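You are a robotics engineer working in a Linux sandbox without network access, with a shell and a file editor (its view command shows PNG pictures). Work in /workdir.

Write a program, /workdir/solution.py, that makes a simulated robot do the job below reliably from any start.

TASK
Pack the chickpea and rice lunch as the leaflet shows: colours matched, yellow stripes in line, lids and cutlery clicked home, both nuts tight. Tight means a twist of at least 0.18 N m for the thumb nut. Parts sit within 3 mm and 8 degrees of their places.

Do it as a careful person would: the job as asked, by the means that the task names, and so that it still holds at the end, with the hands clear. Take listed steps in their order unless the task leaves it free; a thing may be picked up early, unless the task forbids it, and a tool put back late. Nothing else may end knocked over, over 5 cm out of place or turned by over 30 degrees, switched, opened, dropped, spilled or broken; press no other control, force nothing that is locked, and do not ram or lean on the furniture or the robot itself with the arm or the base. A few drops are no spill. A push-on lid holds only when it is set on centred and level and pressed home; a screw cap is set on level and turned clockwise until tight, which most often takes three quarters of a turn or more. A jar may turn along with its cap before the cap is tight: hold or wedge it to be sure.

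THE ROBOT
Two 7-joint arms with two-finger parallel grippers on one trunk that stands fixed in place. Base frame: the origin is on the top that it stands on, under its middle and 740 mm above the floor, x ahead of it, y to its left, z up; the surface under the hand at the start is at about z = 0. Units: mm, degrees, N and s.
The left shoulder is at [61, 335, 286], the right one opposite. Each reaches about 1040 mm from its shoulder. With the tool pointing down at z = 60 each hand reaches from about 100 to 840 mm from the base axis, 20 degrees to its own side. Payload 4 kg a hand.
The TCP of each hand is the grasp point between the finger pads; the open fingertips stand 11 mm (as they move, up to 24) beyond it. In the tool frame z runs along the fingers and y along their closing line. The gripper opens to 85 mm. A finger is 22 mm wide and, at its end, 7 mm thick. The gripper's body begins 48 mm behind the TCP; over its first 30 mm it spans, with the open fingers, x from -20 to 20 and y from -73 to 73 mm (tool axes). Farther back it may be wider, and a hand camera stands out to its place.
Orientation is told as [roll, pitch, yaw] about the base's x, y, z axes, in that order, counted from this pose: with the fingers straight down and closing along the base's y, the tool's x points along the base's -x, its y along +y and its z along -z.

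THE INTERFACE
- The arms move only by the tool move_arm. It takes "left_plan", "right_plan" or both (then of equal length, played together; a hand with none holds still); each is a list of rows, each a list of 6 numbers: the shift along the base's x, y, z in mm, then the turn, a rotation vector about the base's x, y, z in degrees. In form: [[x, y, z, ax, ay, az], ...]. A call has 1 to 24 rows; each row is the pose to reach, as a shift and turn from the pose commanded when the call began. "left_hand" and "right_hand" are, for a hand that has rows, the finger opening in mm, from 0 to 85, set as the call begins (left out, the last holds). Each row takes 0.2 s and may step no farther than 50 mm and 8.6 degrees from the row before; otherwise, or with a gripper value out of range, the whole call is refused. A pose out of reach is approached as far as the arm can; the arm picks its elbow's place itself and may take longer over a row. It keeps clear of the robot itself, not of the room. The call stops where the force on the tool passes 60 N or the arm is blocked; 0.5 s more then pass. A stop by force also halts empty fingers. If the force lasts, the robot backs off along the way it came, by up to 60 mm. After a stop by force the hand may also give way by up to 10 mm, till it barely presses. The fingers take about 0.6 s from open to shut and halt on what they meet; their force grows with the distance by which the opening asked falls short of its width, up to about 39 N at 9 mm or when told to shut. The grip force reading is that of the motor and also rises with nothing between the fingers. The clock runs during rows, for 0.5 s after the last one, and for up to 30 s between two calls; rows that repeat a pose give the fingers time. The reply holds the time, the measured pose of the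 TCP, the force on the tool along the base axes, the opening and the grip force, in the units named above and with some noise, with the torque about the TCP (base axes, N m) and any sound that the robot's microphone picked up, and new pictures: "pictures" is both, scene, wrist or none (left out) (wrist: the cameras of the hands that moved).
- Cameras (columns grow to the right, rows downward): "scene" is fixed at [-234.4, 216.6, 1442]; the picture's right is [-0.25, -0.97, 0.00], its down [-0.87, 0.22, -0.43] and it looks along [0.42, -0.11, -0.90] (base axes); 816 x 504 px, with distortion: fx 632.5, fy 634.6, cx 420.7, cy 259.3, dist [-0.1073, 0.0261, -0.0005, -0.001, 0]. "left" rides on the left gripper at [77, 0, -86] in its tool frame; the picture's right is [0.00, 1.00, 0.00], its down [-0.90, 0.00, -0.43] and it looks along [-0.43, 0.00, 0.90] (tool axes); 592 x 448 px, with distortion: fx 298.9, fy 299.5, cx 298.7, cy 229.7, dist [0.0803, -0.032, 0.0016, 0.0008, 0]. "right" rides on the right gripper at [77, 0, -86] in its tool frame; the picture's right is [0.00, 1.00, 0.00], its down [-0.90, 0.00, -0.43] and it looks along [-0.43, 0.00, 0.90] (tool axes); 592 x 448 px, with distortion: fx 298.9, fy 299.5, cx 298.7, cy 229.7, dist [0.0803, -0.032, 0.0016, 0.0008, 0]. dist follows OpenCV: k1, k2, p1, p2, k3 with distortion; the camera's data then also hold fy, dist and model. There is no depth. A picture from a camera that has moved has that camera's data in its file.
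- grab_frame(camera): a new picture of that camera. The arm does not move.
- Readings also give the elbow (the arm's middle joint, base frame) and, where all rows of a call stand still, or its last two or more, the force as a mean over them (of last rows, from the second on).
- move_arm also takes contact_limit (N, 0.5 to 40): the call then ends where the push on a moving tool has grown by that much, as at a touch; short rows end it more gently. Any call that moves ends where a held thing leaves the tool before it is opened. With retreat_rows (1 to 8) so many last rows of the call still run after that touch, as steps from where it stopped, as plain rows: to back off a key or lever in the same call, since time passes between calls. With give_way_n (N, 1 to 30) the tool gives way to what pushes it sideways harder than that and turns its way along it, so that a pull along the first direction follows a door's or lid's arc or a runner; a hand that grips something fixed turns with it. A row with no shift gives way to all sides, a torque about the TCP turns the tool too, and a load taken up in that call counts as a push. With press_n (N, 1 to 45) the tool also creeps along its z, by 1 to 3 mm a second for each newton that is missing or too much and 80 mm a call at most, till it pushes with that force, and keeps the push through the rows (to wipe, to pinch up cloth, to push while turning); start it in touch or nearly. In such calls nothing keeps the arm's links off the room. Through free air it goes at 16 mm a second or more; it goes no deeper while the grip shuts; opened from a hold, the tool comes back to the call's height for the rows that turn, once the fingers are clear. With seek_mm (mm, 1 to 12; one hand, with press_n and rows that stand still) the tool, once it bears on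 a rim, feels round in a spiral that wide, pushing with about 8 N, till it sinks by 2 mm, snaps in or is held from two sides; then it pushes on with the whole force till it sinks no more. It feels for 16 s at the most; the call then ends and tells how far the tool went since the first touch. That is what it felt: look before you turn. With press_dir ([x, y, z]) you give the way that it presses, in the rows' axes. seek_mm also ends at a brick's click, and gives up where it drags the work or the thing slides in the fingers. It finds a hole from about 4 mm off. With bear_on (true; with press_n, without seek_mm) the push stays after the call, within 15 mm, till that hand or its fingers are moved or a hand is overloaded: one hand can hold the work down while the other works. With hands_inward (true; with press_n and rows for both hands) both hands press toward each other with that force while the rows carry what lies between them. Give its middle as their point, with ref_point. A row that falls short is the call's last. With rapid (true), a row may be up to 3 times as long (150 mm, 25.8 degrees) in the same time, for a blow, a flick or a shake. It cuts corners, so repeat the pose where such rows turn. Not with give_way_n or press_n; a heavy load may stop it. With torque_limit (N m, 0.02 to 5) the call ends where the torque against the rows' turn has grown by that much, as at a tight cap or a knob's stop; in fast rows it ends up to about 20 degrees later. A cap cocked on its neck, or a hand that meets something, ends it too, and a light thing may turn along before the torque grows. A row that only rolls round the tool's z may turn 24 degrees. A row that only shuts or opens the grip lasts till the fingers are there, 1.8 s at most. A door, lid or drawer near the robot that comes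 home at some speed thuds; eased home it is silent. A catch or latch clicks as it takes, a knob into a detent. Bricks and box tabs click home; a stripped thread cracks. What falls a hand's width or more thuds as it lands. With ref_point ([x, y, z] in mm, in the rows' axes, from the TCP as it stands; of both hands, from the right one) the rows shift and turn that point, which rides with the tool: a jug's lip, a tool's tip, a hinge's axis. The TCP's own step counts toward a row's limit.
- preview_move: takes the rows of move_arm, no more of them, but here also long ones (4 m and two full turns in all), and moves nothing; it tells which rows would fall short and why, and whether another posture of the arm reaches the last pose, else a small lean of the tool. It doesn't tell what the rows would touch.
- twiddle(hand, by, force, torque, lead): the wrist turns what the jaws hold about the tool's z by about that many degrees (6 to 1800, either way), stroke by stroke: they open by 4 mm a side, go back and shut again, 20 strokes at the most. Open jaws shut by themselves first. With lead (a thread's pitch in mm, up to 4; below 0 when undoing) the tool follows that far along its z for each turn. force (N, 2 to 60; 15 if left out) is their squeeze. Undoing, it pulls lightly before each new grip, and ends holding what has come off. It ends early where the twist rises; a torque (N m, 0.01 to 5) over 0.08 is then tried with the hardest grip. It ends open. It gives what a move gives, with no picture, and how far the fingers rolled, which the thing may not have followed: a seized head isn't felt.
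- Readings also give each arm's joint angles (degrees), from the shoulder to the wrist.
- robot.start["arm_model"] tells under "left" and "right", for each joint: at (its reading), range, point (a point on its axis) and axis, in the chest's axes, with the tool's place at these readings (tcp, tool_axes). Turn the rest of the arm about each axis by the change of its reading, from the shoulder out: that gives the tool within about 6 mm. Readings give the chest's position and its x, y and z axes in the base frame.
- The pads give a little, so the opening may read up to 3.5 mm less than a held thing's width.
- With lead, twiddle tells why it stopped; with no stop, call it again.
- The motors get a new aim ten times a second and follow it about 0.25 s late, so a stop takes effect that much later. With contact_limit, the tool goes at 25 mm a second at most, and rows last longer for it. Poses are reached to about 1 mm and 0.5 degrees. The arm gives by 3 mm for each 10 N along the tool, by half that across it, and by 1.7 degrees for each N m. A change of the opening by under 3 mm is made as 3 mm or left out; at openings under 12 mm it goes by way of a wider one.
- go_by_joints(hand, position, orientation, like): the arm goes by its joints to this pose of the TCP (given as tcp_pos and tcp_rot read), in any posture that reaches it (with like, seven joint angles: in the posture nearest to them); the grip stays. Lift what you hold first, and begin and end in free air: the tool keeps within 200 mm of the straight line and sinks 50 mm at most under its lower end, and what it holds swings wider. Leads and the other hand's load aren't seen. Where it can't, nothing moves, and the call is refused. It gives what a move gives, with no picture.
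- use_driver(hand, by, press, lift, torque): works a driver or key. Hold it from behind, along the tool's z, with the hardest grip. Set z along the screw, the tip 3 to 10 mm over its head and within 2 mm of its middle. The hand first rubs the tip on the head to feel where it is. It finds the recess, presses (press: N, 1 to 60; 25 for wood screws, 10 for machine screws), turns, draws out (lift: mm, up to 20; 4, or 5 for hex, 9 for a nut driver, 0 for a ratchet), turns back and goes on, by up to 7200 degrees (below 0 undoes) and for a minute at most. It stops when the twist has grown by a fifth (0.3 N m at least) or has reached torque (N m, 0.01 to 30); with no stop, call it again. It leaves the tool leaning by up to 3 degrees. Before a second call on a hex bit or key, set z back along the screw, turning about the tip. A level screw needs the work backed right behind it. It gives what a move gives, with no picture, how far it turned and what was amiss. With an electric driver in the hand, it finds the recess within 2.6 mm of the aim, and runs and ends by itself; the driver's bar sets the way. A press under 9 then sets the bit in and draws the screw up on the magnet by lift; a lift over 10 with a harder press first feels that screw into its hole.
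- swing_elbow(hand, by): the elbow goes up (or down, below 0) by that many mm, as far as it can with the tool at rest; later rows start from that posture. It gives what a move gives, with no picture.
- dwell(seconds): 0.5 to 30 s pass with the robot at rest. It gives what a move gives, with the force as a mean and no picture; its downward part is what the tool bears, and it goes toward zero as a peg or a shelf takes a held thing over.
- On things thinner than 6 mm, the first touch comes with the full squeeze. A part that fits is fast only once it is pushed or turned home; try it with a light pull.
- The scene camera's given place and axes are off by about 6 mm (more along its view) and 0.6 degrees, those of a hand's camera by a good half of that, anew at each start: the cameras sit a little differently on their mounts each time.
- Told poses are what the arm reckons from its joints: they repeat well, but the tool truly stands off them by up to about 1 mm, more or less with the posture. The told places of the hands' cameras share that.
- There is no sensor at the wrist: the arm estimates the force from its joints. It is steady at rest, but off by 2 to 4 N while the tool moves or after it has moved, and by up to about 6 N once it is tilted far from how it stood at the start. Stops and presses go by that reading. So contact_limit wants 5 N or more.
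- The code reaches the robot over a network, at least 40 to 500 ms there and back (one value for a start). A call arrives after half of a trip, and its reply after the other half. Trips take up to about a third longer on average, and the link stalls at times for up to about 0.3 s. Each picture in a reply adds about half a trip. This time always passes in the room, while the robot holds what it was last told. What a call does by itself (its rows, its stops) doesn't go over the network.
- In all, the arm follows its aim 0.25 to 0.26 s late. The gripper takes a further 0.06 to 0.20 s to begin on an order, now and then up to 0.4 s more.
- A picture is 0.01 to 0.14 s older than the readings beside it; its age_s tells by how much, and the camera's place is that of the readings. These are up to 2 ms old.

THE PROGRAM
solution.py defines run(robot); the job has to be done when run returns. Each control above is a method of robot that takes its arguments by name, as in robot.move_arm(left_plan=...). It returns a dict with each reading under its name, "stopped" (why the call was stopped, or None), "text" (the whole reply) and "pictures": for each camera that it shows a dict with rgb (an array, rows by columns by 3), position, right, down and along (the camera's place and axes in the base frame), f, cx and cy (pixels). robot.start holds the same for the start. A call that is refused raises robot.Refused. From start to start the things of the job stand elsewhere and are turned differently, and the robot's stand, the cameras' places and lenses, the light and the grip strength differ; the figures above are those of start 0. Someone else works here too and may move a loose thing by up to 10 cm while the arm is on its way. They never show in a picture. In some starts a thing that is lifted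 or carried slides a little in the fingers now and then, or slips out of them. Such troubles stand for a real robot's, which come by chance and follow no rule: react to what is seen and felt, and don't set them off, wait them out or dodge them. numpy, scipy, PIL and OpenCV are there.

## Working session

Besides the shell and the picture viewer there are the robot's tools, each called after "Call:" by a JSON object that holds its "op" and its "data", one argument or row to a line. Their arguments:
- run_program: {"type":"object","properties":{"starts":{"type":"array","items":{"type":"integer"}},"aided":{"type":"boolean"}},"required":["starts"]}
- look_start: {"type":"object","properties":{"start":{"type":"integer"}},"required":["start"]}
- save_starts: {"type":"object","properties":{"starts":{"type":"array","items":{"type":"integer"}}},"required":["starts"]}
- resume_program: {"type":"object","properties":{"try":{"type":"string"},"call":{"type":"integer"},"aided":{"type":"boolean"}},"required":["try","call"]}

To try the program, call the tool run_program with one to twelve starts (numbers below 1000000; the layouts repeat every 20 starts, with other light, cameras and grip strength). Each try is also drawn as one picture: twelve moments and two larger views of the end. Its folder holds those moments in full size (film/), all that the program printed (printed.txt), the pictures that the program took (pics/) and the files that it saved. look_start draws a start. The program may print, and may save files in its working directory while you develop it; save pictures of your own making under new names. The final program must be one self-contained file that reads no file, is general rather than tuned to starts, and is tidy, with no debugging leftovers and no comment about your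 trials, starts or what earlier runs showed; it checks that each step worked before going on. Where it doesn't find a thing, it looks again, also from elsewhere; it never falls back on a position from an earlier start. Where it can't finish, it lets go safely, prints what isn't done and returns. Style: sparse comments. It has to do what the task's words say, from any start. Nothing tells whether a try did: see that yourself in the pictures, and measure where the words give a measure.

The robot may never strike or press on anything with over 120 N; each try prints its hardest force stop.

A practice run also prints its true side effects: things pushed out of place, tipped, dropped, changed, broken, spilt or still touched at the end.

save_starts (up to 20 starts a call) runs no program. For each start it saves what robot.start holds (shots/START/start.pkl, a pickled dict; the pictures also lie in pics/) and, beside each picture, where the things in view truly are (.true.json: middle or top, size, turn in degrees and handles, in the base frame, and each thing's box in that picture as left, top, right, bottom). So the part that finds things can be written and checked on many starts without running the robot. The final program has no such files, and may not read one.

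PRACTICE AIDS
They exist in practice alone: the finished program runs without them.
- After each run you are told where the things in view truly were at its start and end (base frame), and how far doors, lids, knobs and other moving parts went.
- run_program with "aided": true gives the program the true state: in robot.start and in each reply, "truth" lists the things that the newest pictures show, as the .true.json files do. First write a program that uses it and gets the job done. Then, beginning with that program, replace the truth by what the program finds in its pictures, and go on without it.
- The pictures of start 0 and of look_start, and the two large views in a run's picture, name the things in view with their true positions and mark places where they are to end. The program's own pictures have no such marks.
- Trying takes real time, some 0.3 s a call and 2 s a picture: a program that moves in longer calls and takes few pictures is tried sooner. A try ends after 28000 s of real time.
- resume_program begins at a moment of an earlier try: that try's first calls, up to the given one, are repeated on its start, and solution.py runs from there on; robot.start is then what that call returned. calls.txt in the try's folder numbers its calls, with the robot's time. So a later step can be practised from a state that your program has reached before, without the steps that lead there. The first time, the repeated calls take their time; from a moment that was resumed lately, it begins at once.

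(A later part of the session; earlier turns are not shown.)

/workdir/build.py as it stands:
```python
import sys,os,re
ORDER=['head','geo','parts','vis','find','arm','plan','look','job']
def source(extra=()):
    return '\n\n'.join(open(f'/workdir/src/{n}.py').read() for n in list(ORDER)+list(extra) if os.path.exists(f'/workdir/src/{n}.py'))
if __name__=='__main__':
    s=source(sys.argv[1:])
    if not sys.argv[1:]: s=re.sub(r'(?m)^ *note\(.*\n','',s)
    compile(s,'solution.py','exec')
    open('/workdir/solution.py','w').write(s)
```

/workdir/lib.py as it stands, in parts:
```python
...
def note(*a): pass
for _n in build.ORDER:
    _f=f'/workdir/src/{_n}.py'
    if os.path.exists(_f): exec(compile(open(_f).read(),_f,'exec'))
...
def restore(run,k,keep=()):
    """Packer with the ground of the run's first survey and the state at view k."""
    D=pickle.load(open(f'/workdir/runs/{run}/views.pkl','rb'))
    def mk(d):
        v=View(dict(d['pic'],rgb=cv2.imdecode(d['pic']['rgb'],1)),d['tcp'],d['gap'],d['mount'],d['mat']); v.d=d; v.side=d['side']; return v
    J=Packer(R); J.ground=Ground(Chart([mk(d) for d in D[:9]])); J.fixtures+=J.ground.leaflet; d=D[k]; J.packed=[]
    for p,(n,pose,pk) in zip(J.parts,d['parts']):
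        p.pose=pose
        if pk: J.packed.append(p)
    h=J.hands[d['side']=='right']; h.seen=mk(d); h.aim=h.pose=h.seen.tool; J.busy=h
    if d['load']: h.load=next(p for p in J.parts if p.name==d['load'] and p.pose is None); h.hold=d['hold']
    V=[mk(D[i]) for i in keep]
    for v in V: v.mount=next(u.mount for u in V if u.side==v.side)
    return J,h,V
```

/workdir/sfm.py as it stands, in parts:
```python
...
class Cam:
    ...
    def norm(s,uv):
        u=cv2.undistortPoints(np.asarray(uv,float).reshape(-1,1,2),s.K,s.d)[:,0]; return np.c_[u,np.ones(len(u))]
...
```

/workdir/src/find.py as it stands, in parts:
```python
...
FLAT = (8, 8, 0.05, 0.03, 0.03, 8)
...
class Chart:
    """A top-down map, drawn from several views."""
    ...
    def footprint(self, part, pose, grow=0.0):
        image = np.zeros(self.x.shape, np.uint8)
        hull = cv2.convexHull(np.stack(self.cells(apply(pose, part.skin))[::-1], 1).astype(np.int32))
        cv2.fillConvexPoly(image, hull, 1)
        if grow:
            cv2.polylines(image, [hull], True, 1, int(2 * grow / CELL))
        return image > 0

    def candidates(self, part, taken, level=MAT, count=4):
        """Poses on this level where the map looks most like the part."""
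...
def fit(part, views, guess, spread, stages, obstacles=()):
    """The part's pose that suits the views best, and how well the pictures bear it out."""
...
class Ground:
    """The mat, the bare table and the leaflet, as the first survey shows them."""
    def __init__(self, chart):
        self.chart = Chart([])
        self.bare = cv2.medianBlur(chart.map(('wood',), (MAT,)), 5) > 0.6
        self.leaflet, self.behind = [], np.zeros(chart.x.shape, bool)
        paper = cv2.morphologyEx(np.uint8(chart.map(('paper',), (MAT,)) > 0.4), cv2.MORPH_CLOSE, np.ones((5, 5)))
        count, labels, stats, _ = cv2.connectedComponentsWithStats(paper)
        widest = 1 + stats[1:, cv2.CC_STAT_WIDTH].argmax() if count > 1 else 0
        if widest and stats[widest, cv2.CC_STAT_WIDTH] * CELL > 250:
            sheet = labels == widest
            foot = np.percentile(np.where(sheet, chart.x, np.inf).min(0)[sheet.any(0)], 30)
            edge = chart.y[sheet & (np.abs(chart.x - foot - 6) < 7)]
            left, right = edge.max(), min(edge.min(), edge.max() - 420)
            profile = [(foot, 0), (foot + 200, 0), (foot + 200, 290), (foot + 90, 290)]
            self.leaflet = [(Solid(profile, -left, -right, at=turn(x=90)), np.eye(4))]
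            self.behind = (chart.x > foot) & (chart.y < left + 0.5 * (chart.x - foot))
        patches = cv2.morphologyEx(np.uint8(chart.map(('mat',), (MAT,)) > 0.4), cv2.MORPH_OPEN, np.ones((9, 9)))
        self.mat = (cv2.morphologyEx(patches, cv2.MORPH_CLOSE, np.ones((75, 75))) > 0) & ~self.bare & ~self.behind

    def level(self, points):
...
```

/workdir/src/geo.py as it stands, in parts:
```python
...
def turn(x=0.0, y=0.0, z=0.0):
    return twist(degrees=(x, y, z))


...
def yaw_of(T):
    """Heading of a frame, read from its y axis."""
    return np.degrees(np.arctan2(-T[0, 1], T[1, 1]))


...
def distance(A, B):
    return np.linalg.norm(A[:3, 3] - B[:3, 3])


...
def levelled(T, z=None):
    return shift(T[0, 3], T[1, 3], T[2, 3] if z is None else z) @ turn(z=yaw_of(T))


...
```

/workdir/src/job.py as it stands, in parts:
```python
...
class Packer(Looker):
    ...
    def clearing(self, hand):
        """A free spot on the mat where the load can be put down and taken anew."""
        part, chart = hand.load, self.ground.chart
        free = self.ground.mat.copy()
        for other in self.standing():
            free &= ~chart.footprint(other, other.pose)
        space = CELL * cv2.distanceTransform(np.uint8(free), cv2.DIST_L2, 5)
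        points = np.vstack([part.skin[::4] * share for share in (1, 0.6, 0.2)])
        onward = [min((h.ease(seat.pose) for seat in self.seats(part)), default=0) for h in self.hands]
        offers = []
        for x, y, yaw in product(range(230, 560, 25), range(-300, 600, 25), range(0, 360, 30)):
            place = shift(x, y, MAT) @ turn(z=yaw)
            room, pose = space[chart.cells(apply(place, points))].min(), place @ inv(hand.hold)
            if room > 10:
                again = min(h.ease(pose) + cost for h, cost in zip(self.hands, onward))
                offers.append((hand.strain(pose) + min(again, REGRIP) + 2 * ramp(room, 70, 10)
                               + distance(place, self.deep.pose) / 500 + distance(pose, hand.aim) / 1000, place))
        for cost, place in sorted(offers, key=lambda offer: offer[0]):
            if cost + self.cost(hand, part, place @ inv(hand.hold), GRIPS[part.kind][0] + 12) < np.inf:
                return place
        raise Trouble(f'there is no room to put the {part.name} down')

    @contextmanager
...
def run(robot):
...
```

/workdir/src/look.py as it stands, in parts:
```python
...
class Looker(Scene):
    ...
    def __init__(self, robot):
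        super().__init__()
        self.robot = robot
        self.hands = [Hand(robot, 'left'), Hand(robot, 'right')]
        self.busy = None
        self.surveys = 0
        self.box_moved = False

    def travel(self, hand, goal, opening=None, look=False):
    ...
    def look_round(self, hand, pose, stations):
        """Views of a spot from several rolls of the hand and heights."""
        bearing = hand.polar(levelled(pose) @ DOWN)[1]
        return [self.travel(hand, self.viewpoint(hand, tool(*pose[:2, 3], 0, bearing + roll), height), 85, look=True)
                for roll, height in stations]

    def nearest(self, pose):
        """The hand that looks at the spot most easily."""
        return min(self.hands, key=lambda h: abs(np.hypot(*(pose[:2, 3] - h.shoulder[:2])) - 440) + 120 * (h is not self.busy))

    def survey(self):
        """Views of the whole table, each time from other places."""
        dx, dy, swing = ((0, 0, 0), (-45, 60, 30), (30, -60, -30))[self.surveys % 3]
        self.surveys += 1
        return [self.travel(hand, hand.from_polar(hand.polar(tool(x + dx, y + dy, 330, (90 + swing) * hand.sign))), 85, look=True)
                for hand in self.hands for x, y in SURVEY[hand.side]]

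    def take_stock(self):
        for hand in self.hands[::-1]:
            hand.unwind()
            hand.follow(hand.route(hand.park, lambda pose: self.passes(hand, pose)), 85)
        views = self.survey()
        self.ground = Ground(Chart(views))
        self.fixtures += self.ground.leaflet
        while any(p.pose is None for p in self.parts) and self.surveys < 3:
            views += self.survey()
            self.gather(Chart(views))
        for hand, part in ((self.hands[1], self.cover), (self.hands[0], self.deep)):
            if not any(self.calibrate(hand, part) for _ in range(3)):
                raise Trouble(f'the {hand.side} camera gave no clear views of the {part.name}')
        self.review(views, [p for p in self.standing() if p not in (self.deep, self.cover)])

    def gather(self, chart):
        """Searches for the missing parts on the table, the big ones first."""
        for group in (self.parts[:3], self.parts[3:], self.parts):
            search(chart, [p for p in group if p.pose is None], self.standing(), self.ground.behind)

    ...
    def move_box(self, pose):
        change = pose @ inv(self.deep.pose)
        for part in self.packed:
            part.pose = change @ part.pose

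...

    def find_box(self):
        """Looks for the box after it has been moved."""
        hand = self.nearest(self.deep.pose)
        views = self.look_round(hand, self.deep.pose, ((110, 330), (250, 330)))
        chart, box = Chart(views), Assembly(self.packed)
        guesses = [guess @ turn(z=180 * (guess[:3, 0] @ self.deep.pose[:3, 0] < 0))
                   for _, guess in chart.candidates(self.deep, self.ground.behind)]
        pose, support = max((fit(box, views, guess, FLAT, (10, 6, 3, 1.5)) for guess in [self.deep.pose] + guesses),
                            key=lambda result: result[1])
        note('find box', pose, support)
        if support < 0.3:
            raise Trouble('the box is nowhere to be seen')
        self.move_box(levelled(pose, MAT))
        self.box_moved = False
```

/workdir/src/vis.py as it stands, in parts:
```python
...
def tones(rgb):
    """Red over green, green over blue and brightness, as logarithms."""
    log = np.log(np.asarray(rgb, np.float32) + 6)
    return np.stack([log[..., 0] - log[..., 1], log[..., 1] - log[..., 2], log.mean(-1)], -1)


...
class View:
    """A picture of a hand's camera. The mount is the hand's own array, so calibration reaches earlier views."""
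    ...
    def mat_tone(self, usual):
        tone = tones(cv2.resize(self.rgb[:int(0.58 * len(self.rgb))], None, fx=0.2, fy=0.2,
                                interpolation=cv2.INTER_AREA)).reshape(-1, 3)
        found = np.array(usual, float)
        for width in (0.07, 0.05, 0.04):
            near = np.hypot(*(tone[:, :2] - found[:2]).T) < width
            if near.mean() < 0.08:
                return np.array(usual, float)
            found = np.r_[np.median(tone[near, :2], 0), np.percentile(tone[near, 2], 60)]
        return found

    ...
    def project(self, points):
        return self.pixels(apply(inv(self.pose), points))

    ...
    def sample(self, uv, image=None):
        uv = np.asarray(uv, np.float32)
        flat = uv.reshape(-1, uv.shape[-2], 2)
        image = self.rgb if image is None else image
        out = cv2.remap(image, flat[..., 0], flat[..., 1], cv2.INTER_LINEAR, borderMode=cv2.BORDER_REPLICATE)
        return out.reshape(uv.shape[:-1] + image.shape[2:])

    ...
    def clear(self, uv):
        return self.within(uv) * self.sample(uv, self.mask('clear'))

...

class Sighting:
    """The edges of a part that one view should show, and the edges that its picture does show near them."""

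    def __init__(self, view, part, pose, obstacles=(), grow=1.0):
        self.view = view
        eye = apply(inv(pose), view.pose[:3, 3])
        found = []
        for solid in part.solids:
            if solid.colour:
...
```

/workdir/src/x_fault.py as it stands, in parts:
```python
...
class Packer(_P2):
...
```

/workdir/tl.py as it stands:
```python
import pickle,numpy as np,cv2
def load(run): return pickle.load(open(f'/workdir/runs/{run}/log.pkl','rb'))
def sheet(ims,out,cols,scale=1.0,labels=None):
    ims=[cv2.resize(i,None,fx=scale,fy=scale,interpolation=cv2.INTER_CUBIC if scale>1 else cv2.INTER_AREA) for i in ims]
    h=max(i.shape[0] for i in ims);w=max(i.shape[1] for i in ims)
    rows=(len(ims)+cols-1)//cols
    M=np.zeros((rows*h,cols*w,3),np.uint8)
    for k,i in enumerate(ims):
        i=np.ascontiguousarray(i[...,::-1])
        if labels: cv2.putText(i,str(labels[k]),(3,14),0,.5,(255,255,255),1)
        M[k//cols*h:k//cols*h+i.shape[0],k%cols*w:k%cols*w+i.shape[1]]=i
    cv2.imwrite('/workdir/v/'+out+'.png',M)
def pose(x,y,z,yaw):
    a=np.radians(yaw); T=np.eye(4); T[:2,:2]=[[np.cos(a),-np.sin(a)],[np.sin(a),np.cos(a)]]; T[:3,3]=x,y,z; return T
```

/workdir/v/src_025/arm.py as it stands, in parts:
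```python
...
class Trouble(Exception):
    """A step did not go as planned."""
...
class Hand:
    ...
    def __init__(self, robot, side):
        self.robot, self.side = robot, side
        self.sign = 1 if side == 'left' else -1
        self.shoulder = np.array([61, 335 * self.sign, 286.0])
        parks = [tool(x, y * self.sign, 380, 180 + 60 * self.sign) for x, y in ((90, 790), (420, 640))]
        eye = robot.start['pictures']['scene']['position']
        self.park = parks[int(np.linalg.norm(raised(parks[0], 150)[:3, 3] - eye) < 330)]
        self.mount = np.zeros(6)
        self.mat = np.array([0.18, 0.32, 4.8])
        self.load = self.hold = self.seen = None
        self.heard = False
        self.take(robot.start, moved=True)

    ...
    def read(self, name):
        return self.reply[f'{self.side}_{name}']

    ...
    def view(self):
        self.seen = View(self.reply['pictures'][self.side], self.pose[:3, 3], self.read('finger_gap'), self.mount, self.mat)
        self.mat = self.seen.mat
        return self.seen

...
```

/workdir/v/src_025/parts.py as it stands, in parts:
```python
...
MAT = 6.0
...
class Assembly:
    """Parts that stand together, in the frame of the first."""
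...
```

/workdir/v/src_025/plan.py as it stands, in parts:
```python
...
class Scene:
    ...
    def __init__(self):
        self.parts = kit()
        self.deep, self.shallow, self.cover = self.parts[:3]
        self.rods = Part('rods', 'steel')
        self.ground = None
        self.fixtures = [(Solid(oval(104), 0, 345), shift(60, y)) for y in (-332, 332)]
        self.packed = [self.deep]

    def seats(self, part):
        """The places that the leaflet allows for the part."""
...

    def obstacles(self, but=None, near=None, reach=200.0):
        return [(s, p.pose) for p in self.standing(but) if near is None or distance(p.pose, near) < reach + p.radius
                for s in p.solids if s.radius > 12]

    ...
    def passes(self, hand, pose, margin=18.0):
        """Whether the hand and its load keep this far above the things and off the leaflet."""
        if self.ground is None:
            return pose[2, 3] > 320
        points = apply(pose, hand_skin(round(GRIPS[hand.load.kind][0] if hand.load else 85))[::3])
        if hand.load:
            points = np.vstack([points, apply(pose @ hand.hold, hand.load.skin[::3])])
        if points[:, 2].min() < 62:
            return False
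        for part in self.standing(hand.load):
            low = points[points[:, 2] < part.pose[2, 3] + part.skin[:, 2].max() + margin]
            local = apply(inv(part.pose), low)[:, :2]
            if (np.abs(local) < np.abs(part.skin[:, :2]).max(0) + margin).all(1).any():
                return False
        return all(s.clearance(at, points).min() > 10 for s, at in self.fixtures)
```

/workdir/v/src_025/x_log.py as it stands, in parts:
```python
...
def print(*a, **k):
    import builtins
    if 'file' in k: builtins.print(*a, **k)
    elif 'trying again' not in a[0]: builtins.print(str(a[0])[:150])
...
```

View /workdir/v/a.png

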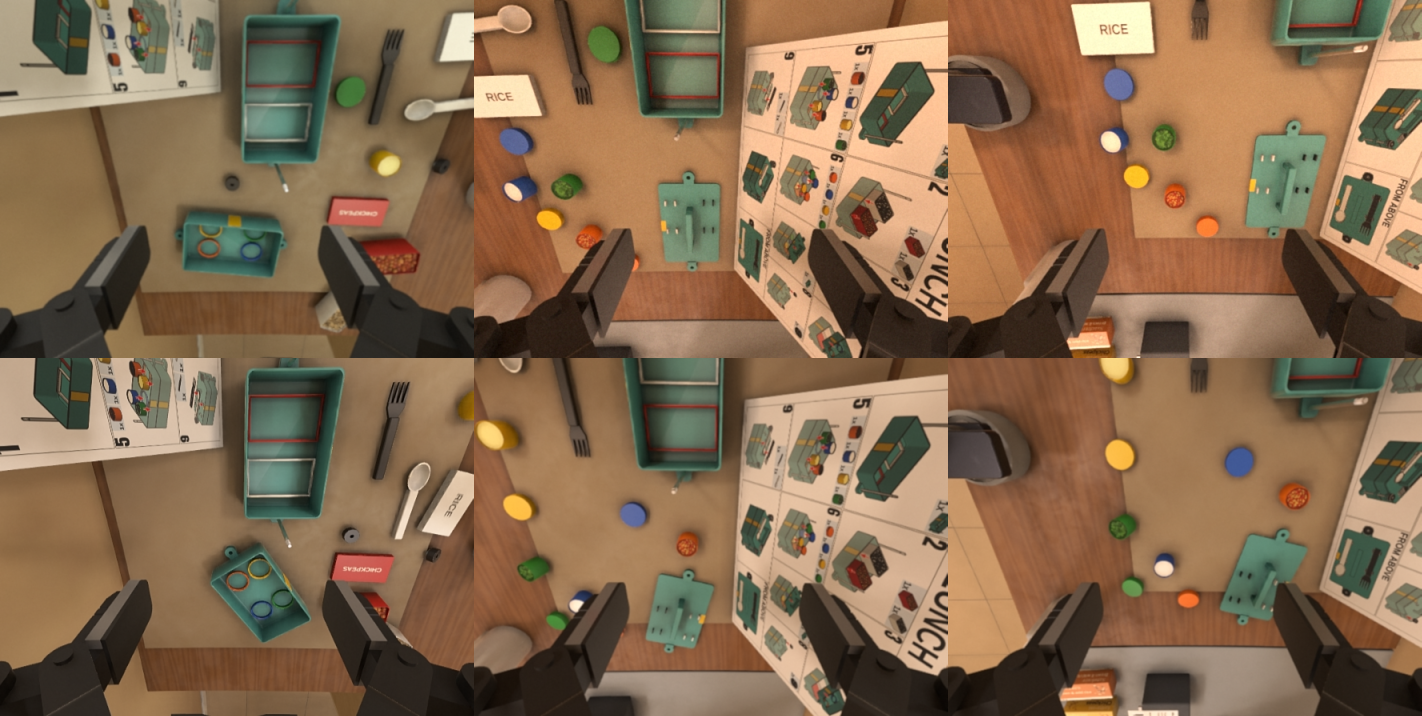

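```bash
cd /workdir; python3 - <<'E'
import re
def sub(f,a,b):
    s=open(f).read(); assert s.count(a)==1,(f,a,s.count(a)); open(f,'w').write(s.replace(a,b))
sub('src/vis.py','''        for width in (0.07, 0.05, 0.04):
''','''        for width in (0.05, 0.04, 0.04):
''')
sub('src/vis.py','''class Sighting:''','''def balance(views):
    """Sets one camera's views to the mat's tone, the commonest in the middle of the table, and returns it."""
    middle = np.array([(x, y, MAT) for x in range(280, 560, 15) for y in range(-100, 500, 15)], float)
    spots = [(view, view.project(middle)[None]) for view in views]
    tone = np.vstack([tones(view.sample(uv, cv2.blur(view.rgb, (5, 5))))[view.clear(uv) > 0.5] for view, uv in spots])
    near = np.linalg.norm(tone[:, None, :2] - tone[:, :2], axis=-1) < 0.03
    usual = np.median(tone[near[near.sum(1).argmax()]], 0)
    for view in views:
        view.mat = view.mat_tone(usual)
    return np.median([view.mat for view in views], 0)


class Sighting:''')
sub('src/arm.py','''        self.mat = np.array([0.18, 0.32, 4.8])
''','''        self.mount, self.mat = np.zeros(6), np.zeros(3)
''')
sub('src/arm.py','''        self.mount = np.zeros(6)
''','')
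sub('src/arm.py','''        self.mat = self.seen.mat
''','''        self.mat[2] = self.seen.mat[2]
''')
sub('src/look.py','''        views = self.survey()
        self.ground''','''        views = self.survey()
        for hand in self.hands:
            hand.mat = balance([view for view in views if view.mount is hand.mount])
        self.ground''')
sub('src/find.py','''        self.mat = (cv2.morphologyEx(patches, cv2.MORPH_CLOSE, np.ones((75, 75))) > 0) & ~self.bare & ~self.behind
''','''        count, labels, stats, _ = cv2.connectedComponentsWithStats(patches)
        for k in np.argsort(stats[1:, cv2.CC_STAT_AREA])[-1:]:
            patches = cv2.fillConvexPoly(0 * patches, cv2.convexHull(cv2.findNonZero(np.uint8(labels == k + 1))), 1)
        self.mat = (patches > 0) & ~self.bare & ~self.behind
''')
E
cat >> lib.py <<'E'
def first(run,n=9):
    M={'left':np.zeros(6),'right':np.zeros(6)}; out=[]
    for d in pickle.load(open(f'/workdir/runs/{run}/views.pkl','rb'))[:n]:
        v=View(dict(d['pic'],rgb=cv2.imdecode(d['pic']['rgb'],1)),d['tcp'],d['gap'],M[d['side']],d['mat']); v.d=d; v.side=d['side']; out.append(v)
    for s in M:
        m=balance([v for v in out[:9] if v.side==s])
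        for v in out[9:]:
            if v.side==s: v.mat=v.mat_tone(m)
    return out
E
cat > t23.py <<'E'
from lib import *
from multiprocessing import Pool
def one(run):
    V=first(run); G=Ground(Chart(V))
    im=np.stack([G.mat*90+G.bare*160,G.mat*90+G.bare*60,G.behind*160],-1).astype(np.uint8)
    return run,im[::-1,::-1]
if __name__=='__main__':
    R_=[r[5:-10] for r in sorted(glob.glob('runs/02[1-6]_*/views.pkl'))]
    o=list(Pool(2).imap(one,R_)); sheet([i for r,i in o],'a',6,0.45,labels=[r[9:] for r,i in o])
E
time python3 t23.py
```

```text
real	0m17.048s
user	0m30.799s
sys	0m1.869s
```

View /workdir/v/a.png

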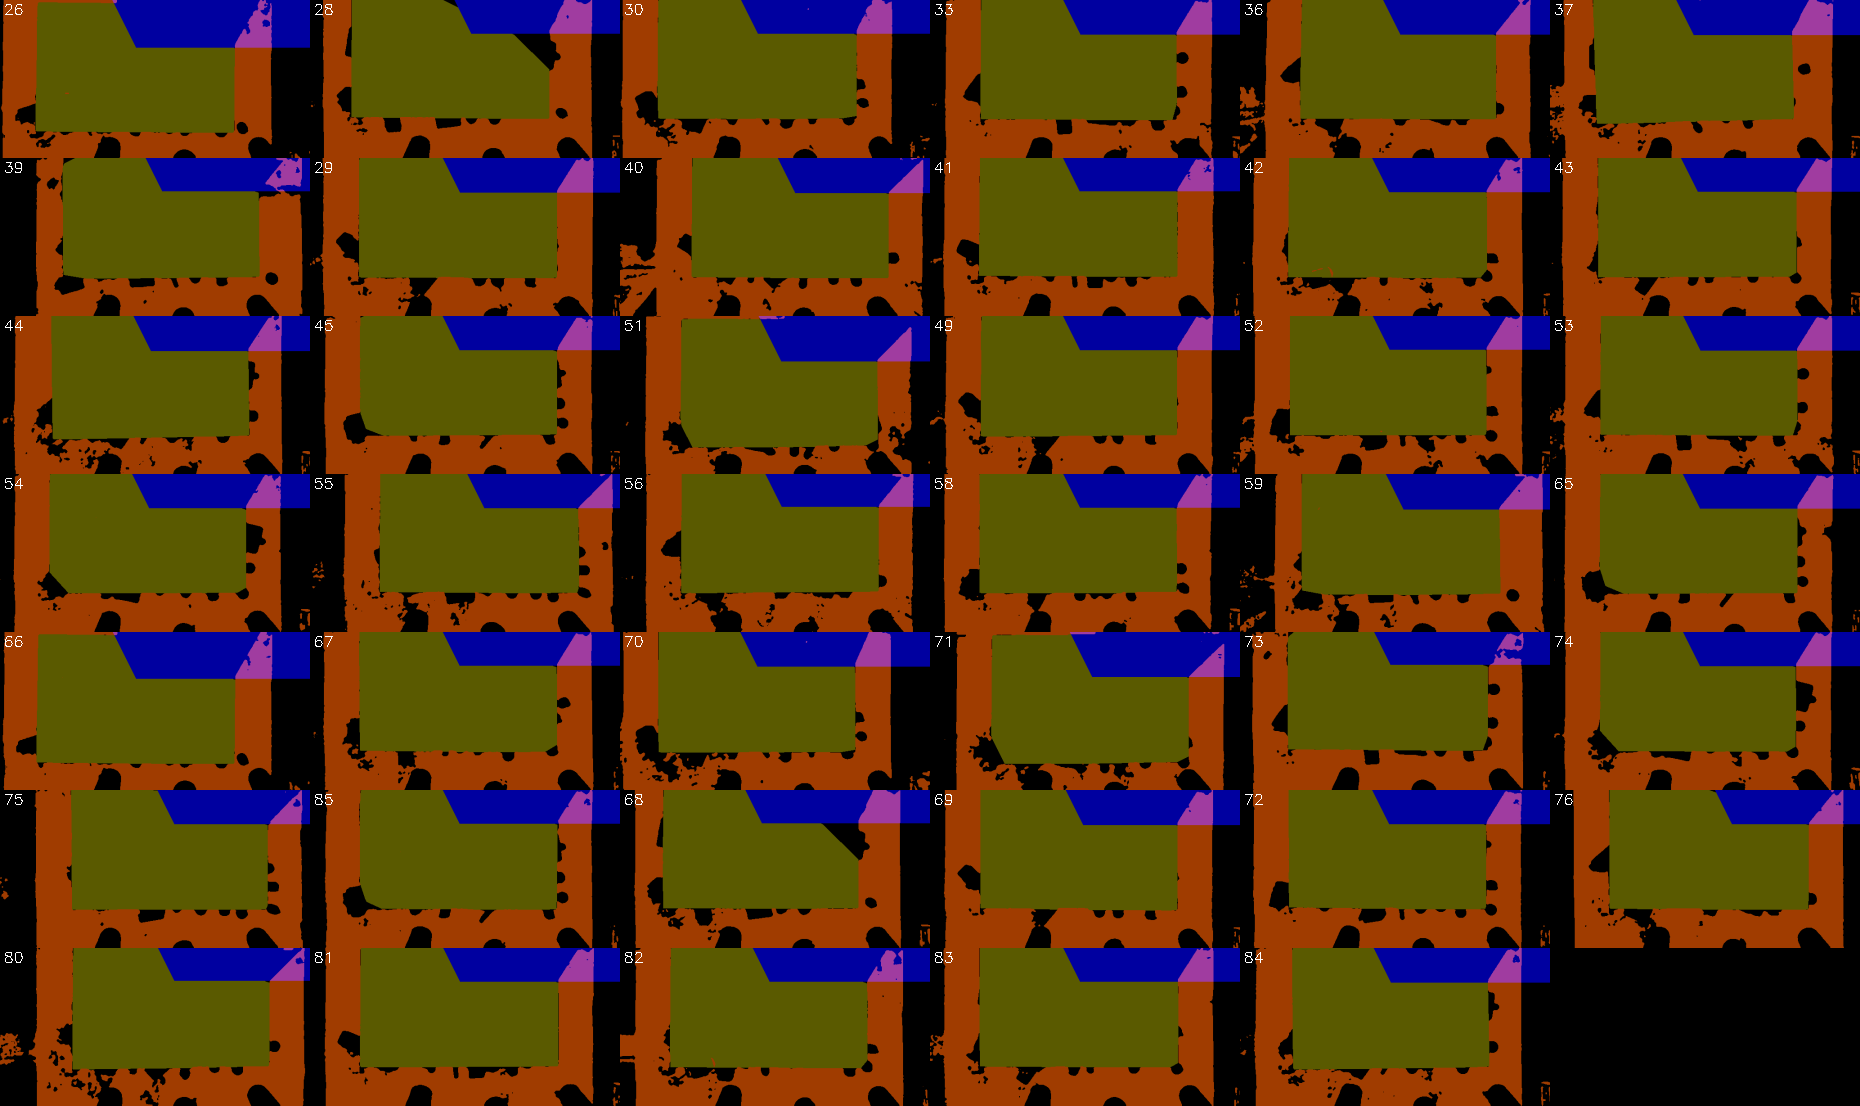

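```bash
cd /workdir; cat > t24.py <<'E'
from lib import *
from multiprocessing import Pool
import sys
def one(run):
    V=first(run,18); J=Packer(R); J.ground=Ground(Chart(V[:9]))
    two=[v.side for v in V]==['left']*5+['right']*4+['left']*5+['right']*4
    V=V if two else V[:9]
    J.gather(Chart(V)); F=pickle.load(open(f'v/found{int(run[9:])%20}.pkl','rb')); bad=[]
    for p in J.parts:
        if p.pose is None: bad.append('MISS '+p.name); continue
        e=min(distance(p.pose,q) for n,q in F if n==p.name)
        if e>10: bad.append(f'{p.name} {e:.0f}')
    return f'{run} {len(V)} {bad}'
if __name__=='__main__':
    for r in Pool(1).imap(one,[r[5:-10] for r in sorted(glob.glob('runs/02[1-6]_*/views.pkl'))]): print(r,flush=True)
E
nohup python3 t24.py > v/t24.txt 2>&1 &
python3 - <<'E'
from lib import *
ims=[]
for st,ks in {80:(113,114),82:(134,135),68:(107,108),83:(60,61),84:(65,66),76:(64,65)}.items():
    D=pickle.load(open(f'runs/026_start{st}/views.pkl','rb')); ims+=[cv2.imdecode(D[k]['pic']['rgb'],1) for k in ks]
sheet(ims,'a',4,.75)
E
```

```text
(no output)
```

View /workdir/v/a.png

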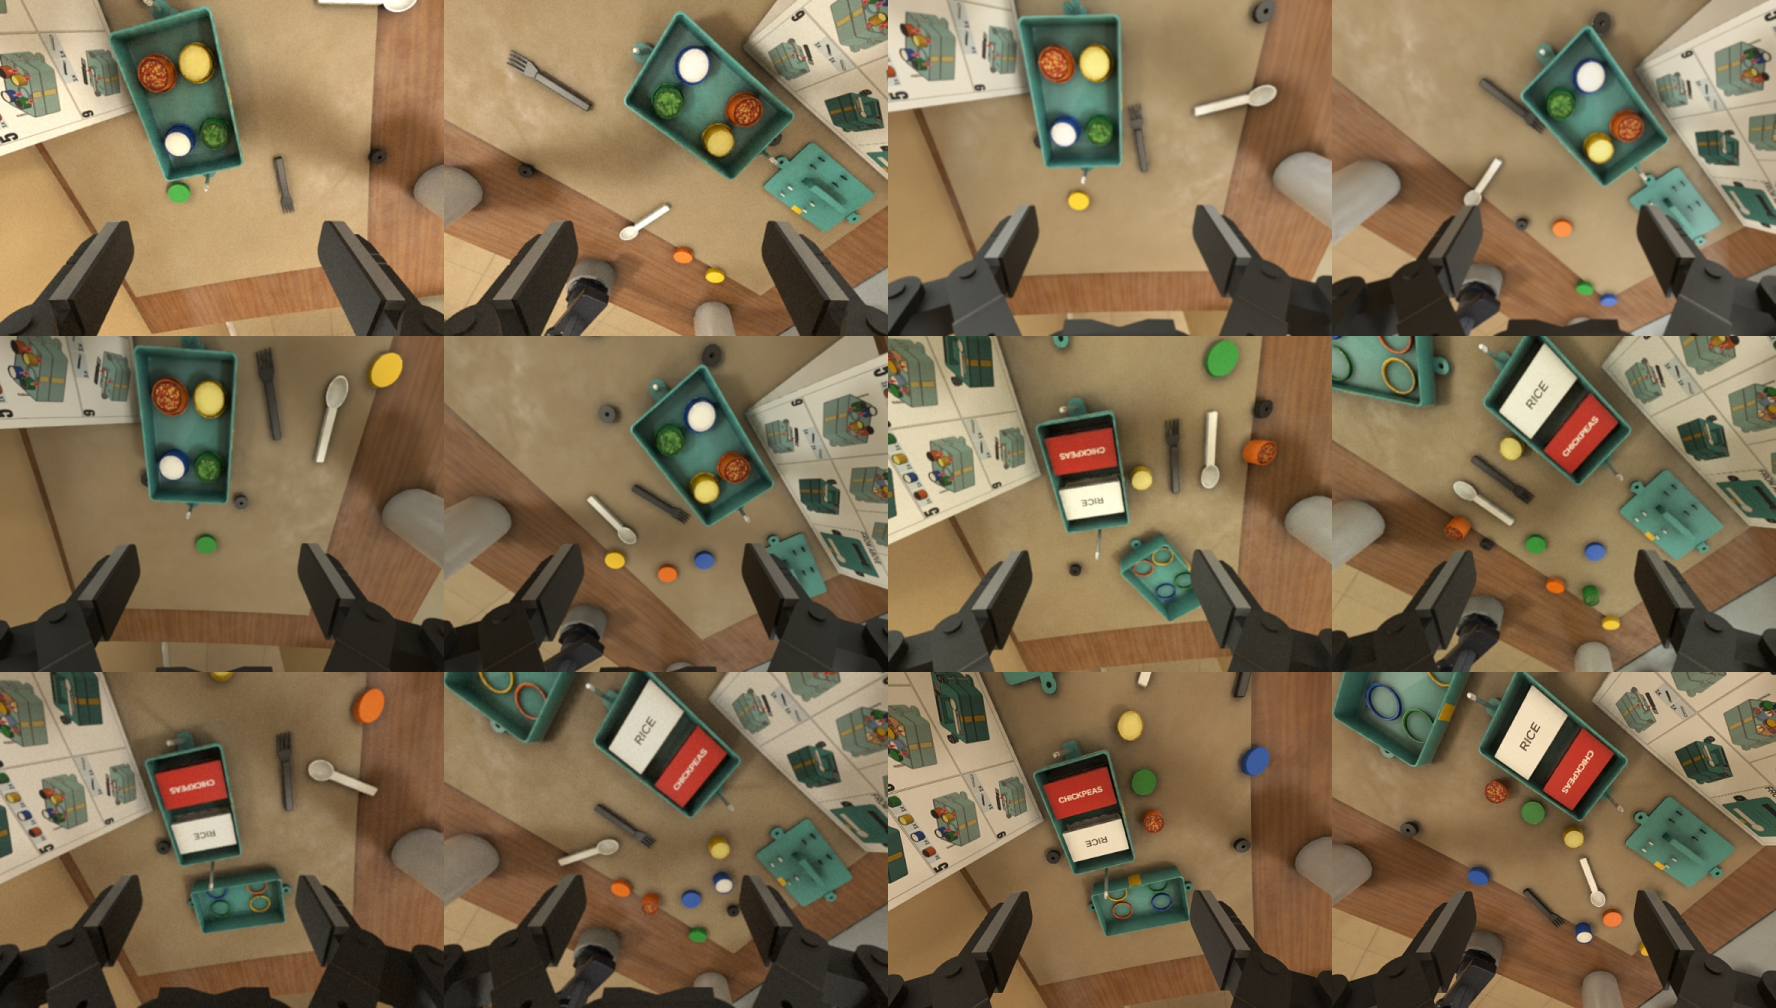

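```bash
cd /workdir; cat > ed.py <<'E'
def sub(f,a,b):
    f='/workdir/src/'+f+'.py'; s=open(f).read(); assert s.count(a)==1,(f,a,s.count(a)); open(f,'w').write(s.replace(a,b))
E
python3 - <<'E'
from ed import sub
s=open('src/look.py').read(); i=s.index('    def find_box')
open('src/look.py','w').write(s[:i]+'''    def find_box(self):
        """Looks for the box after it has been moved, from other sides if need be."""
        hand, box, views = self.nearest(self.deep.pose), Assembly(self.packed), []
        stack = copy.copy(self.deep)
        stack.height = sum(part.height for part in self.packed if part.colour == 'teal')
        stack.looks = {'black'}.union(*((part.colour, *part.looks) for part in self.packed))
        for rolls in ((110, 250), (180, 40, 320)):
            views += self.look_round(hand, self.deep.pose, [(roll, 330) for roll in rolls])
            guesses = [guess @ turn(z=180 * (guess[:3, 0] @ self.deep.pose[:3, 0] < 0))
                       for _, guess in Chart(views).candidates(stack, np.zeros_like(self.ground.behind))]
            pose, support = max((fit(box, views, guess, FLAT, (10, 6, 3, 1.5)) for guess in [self.deep.pose] + guesses),
                                key=lambda result: result[1])
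            note('find box', pose, support)
            if support > 0.4:
                self.move_box(levelled(pose, MAT))
                self.box_moved = False
                return
        raise Trouble('the box is nowhere to be seen')
''')
sub('look','''        self.surveys = 0
        self.box_moved = False
''','''        self.surveys = 0
''')
sub('plan','''        self.packed = [self.deep]
''','''        self.packed = [self.deep]
        self.box_moved = False
''')
sub('plan','''    def obstacles(self''','''    def leeway(self, part):
        """How far the part may stand from where it is thought to be."""
        return 110.0 * (self.box_moved and part in self.packed)

    def obstacles(self''')
sub('plan','''.max(0) + margin).all(1).any():''','''.max(0) + margin + self.leeway(part)).all(1).any():''')
sub('job','''chart.footprint(other, other.pose)
''','''chart.footprint(other, other.pose, self.leeway(other))
''')
sub('job','''        raise Trouble(f'there is no room to put the {part.name} down')
''','''        return part.last
''')
sub('job','''"""A free spot on the mat where the load can be put down and taken anew."""''','''"""A free spot on the mat where the load can be put down and taken anew, or else the place it came from."""''')
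E
cat > t25.py <<'E'
from lib import *
import lib
for st,ks in {80:(113,114),82:(134,135),68:(107,108),83:(60,61),84:(65,66),76:(64,65)}.items():
    J,h,V=restore(f'026_start{st}',ks[0],ks)
    D=pickle.load(open(f'runs/026_start{st}/views.pkl','rb')); true=D[30]['parts'][0][1]
    J.look_round=lambda *a:list(V)
    lib.note=lambda *a:print('   ',a[0],(inv(true)@a[1])[:3,3],'%.1f %.2f'%(yaw_of(inv(true)@a[1]),a[2]))
    t=time.time()
    try: J.find_box()
    except Trouble as e: print(e)
    print(st,len(J.packed),time.time()-t)
E
python3 t25.py; cat v/t24.txt
```

```text
    find box [38.93 37.92 -0.07] -12.0 0.72
80 10 2.5192408561706543
    find box [39.37 38.25 -0.04] -12.0 0.60
82 10 2.3005003929138184
    find box [38.82 38.13 -0.02] -12.0 0.64
68 10 2.46055269241333
    find box [ 0.3   0.45 -0.02] -0.1 0.70
83 5 1.628680944442749
    find box [-0.83  0.26 -0.02] 0.0 0.68
84 5 1.593470573425293
    find box [-0.32  0.22 -0.05] -0.2 0.69
76 5 1.6805143356323242
021_start26 9 []
021_start28 9 ['white lid 12']
021_start30 9 ['orange cap 11', 'blue cap 11', 'yellow cap 11', 'green cap 11', 'orange pot 10', 'nut 10']
021_start33 9 ['green pot 12', 'nut 11']
```

```bash
cd /workdir; sed -i "s/J.ground=Ground(Chart(\[mk(d) for d in D\[:9\]\]))/J.ground=Ground(Chart(first(run)))/" lib.py; python3 build.py x_log x_fault; sleep 240; cat v/t24.txt
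```

```text
021_start26 9 []
021_start28 9 ['white lid 12']
021_start30 9 ['orange cap 11', 'blue cap 11', 'yellow cap 11', 'green cap 11', 'orange pot 10', 'nut 10']
021_start33 9 ['green pot 12', 'nut 11']
021_start36 9 ['cover 11', 'orange cap 10', 'yellow cap 11', 'blue pot 10', 'green pot 11', 'spoon 11']
021_start37 9 []
021_start39 9 []
022_start29 18 ['shallow 10', 'white lid 12', 'red lid 13', 'white tub 15', 'red tub 11', 'spoon 10', 'fork 11', 'nut 12']
022_start40 18 []
022_start41 18 ['red lid 11', 'white tub 12', 'red tub 11', 'orange cap 15', 'yellow cap 14', 'orange pot 12', 'green pot 11', 'spoon 13']
022_start42 18 []
022_start43 18 ['white tub 10']
022_start44 18 ['red lid 11', 'white tub 11', 'red tub 11', 'blue pot 11', 'nut 10']
022_start45 18 ['white lid 11', 'red lid 10', 'white tub 10', 'red tub 12', 'yellow pot 11', 'fork 12']
022_start51 18 ['white tub 12', 'green cap 11', 'green pot 11', 'fork 10', 'nut 10']
023_start49 18 []
023_start52 18 []
023_start53 18 []
023_start54 18 ['blue cap 10', 'orange pot 10', 'green pot 11']
023_start55 18 ['shallow 10', 'white lid 16', 'red lid 13', 'white tub 15', 'red tub 12', 'spoon 15', 'fork 13']
023_start56 18 ['deep 11', 'yellow cap 11', 'green pot 10']
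023_start58 18 ['orange cap 12', 'yellow cap 11', 'green cap 11', 'orange pot 11', 'blue pot 11', 'yellow pot 12', 'green pot 11', 'nut 10', 'nut 14']
```

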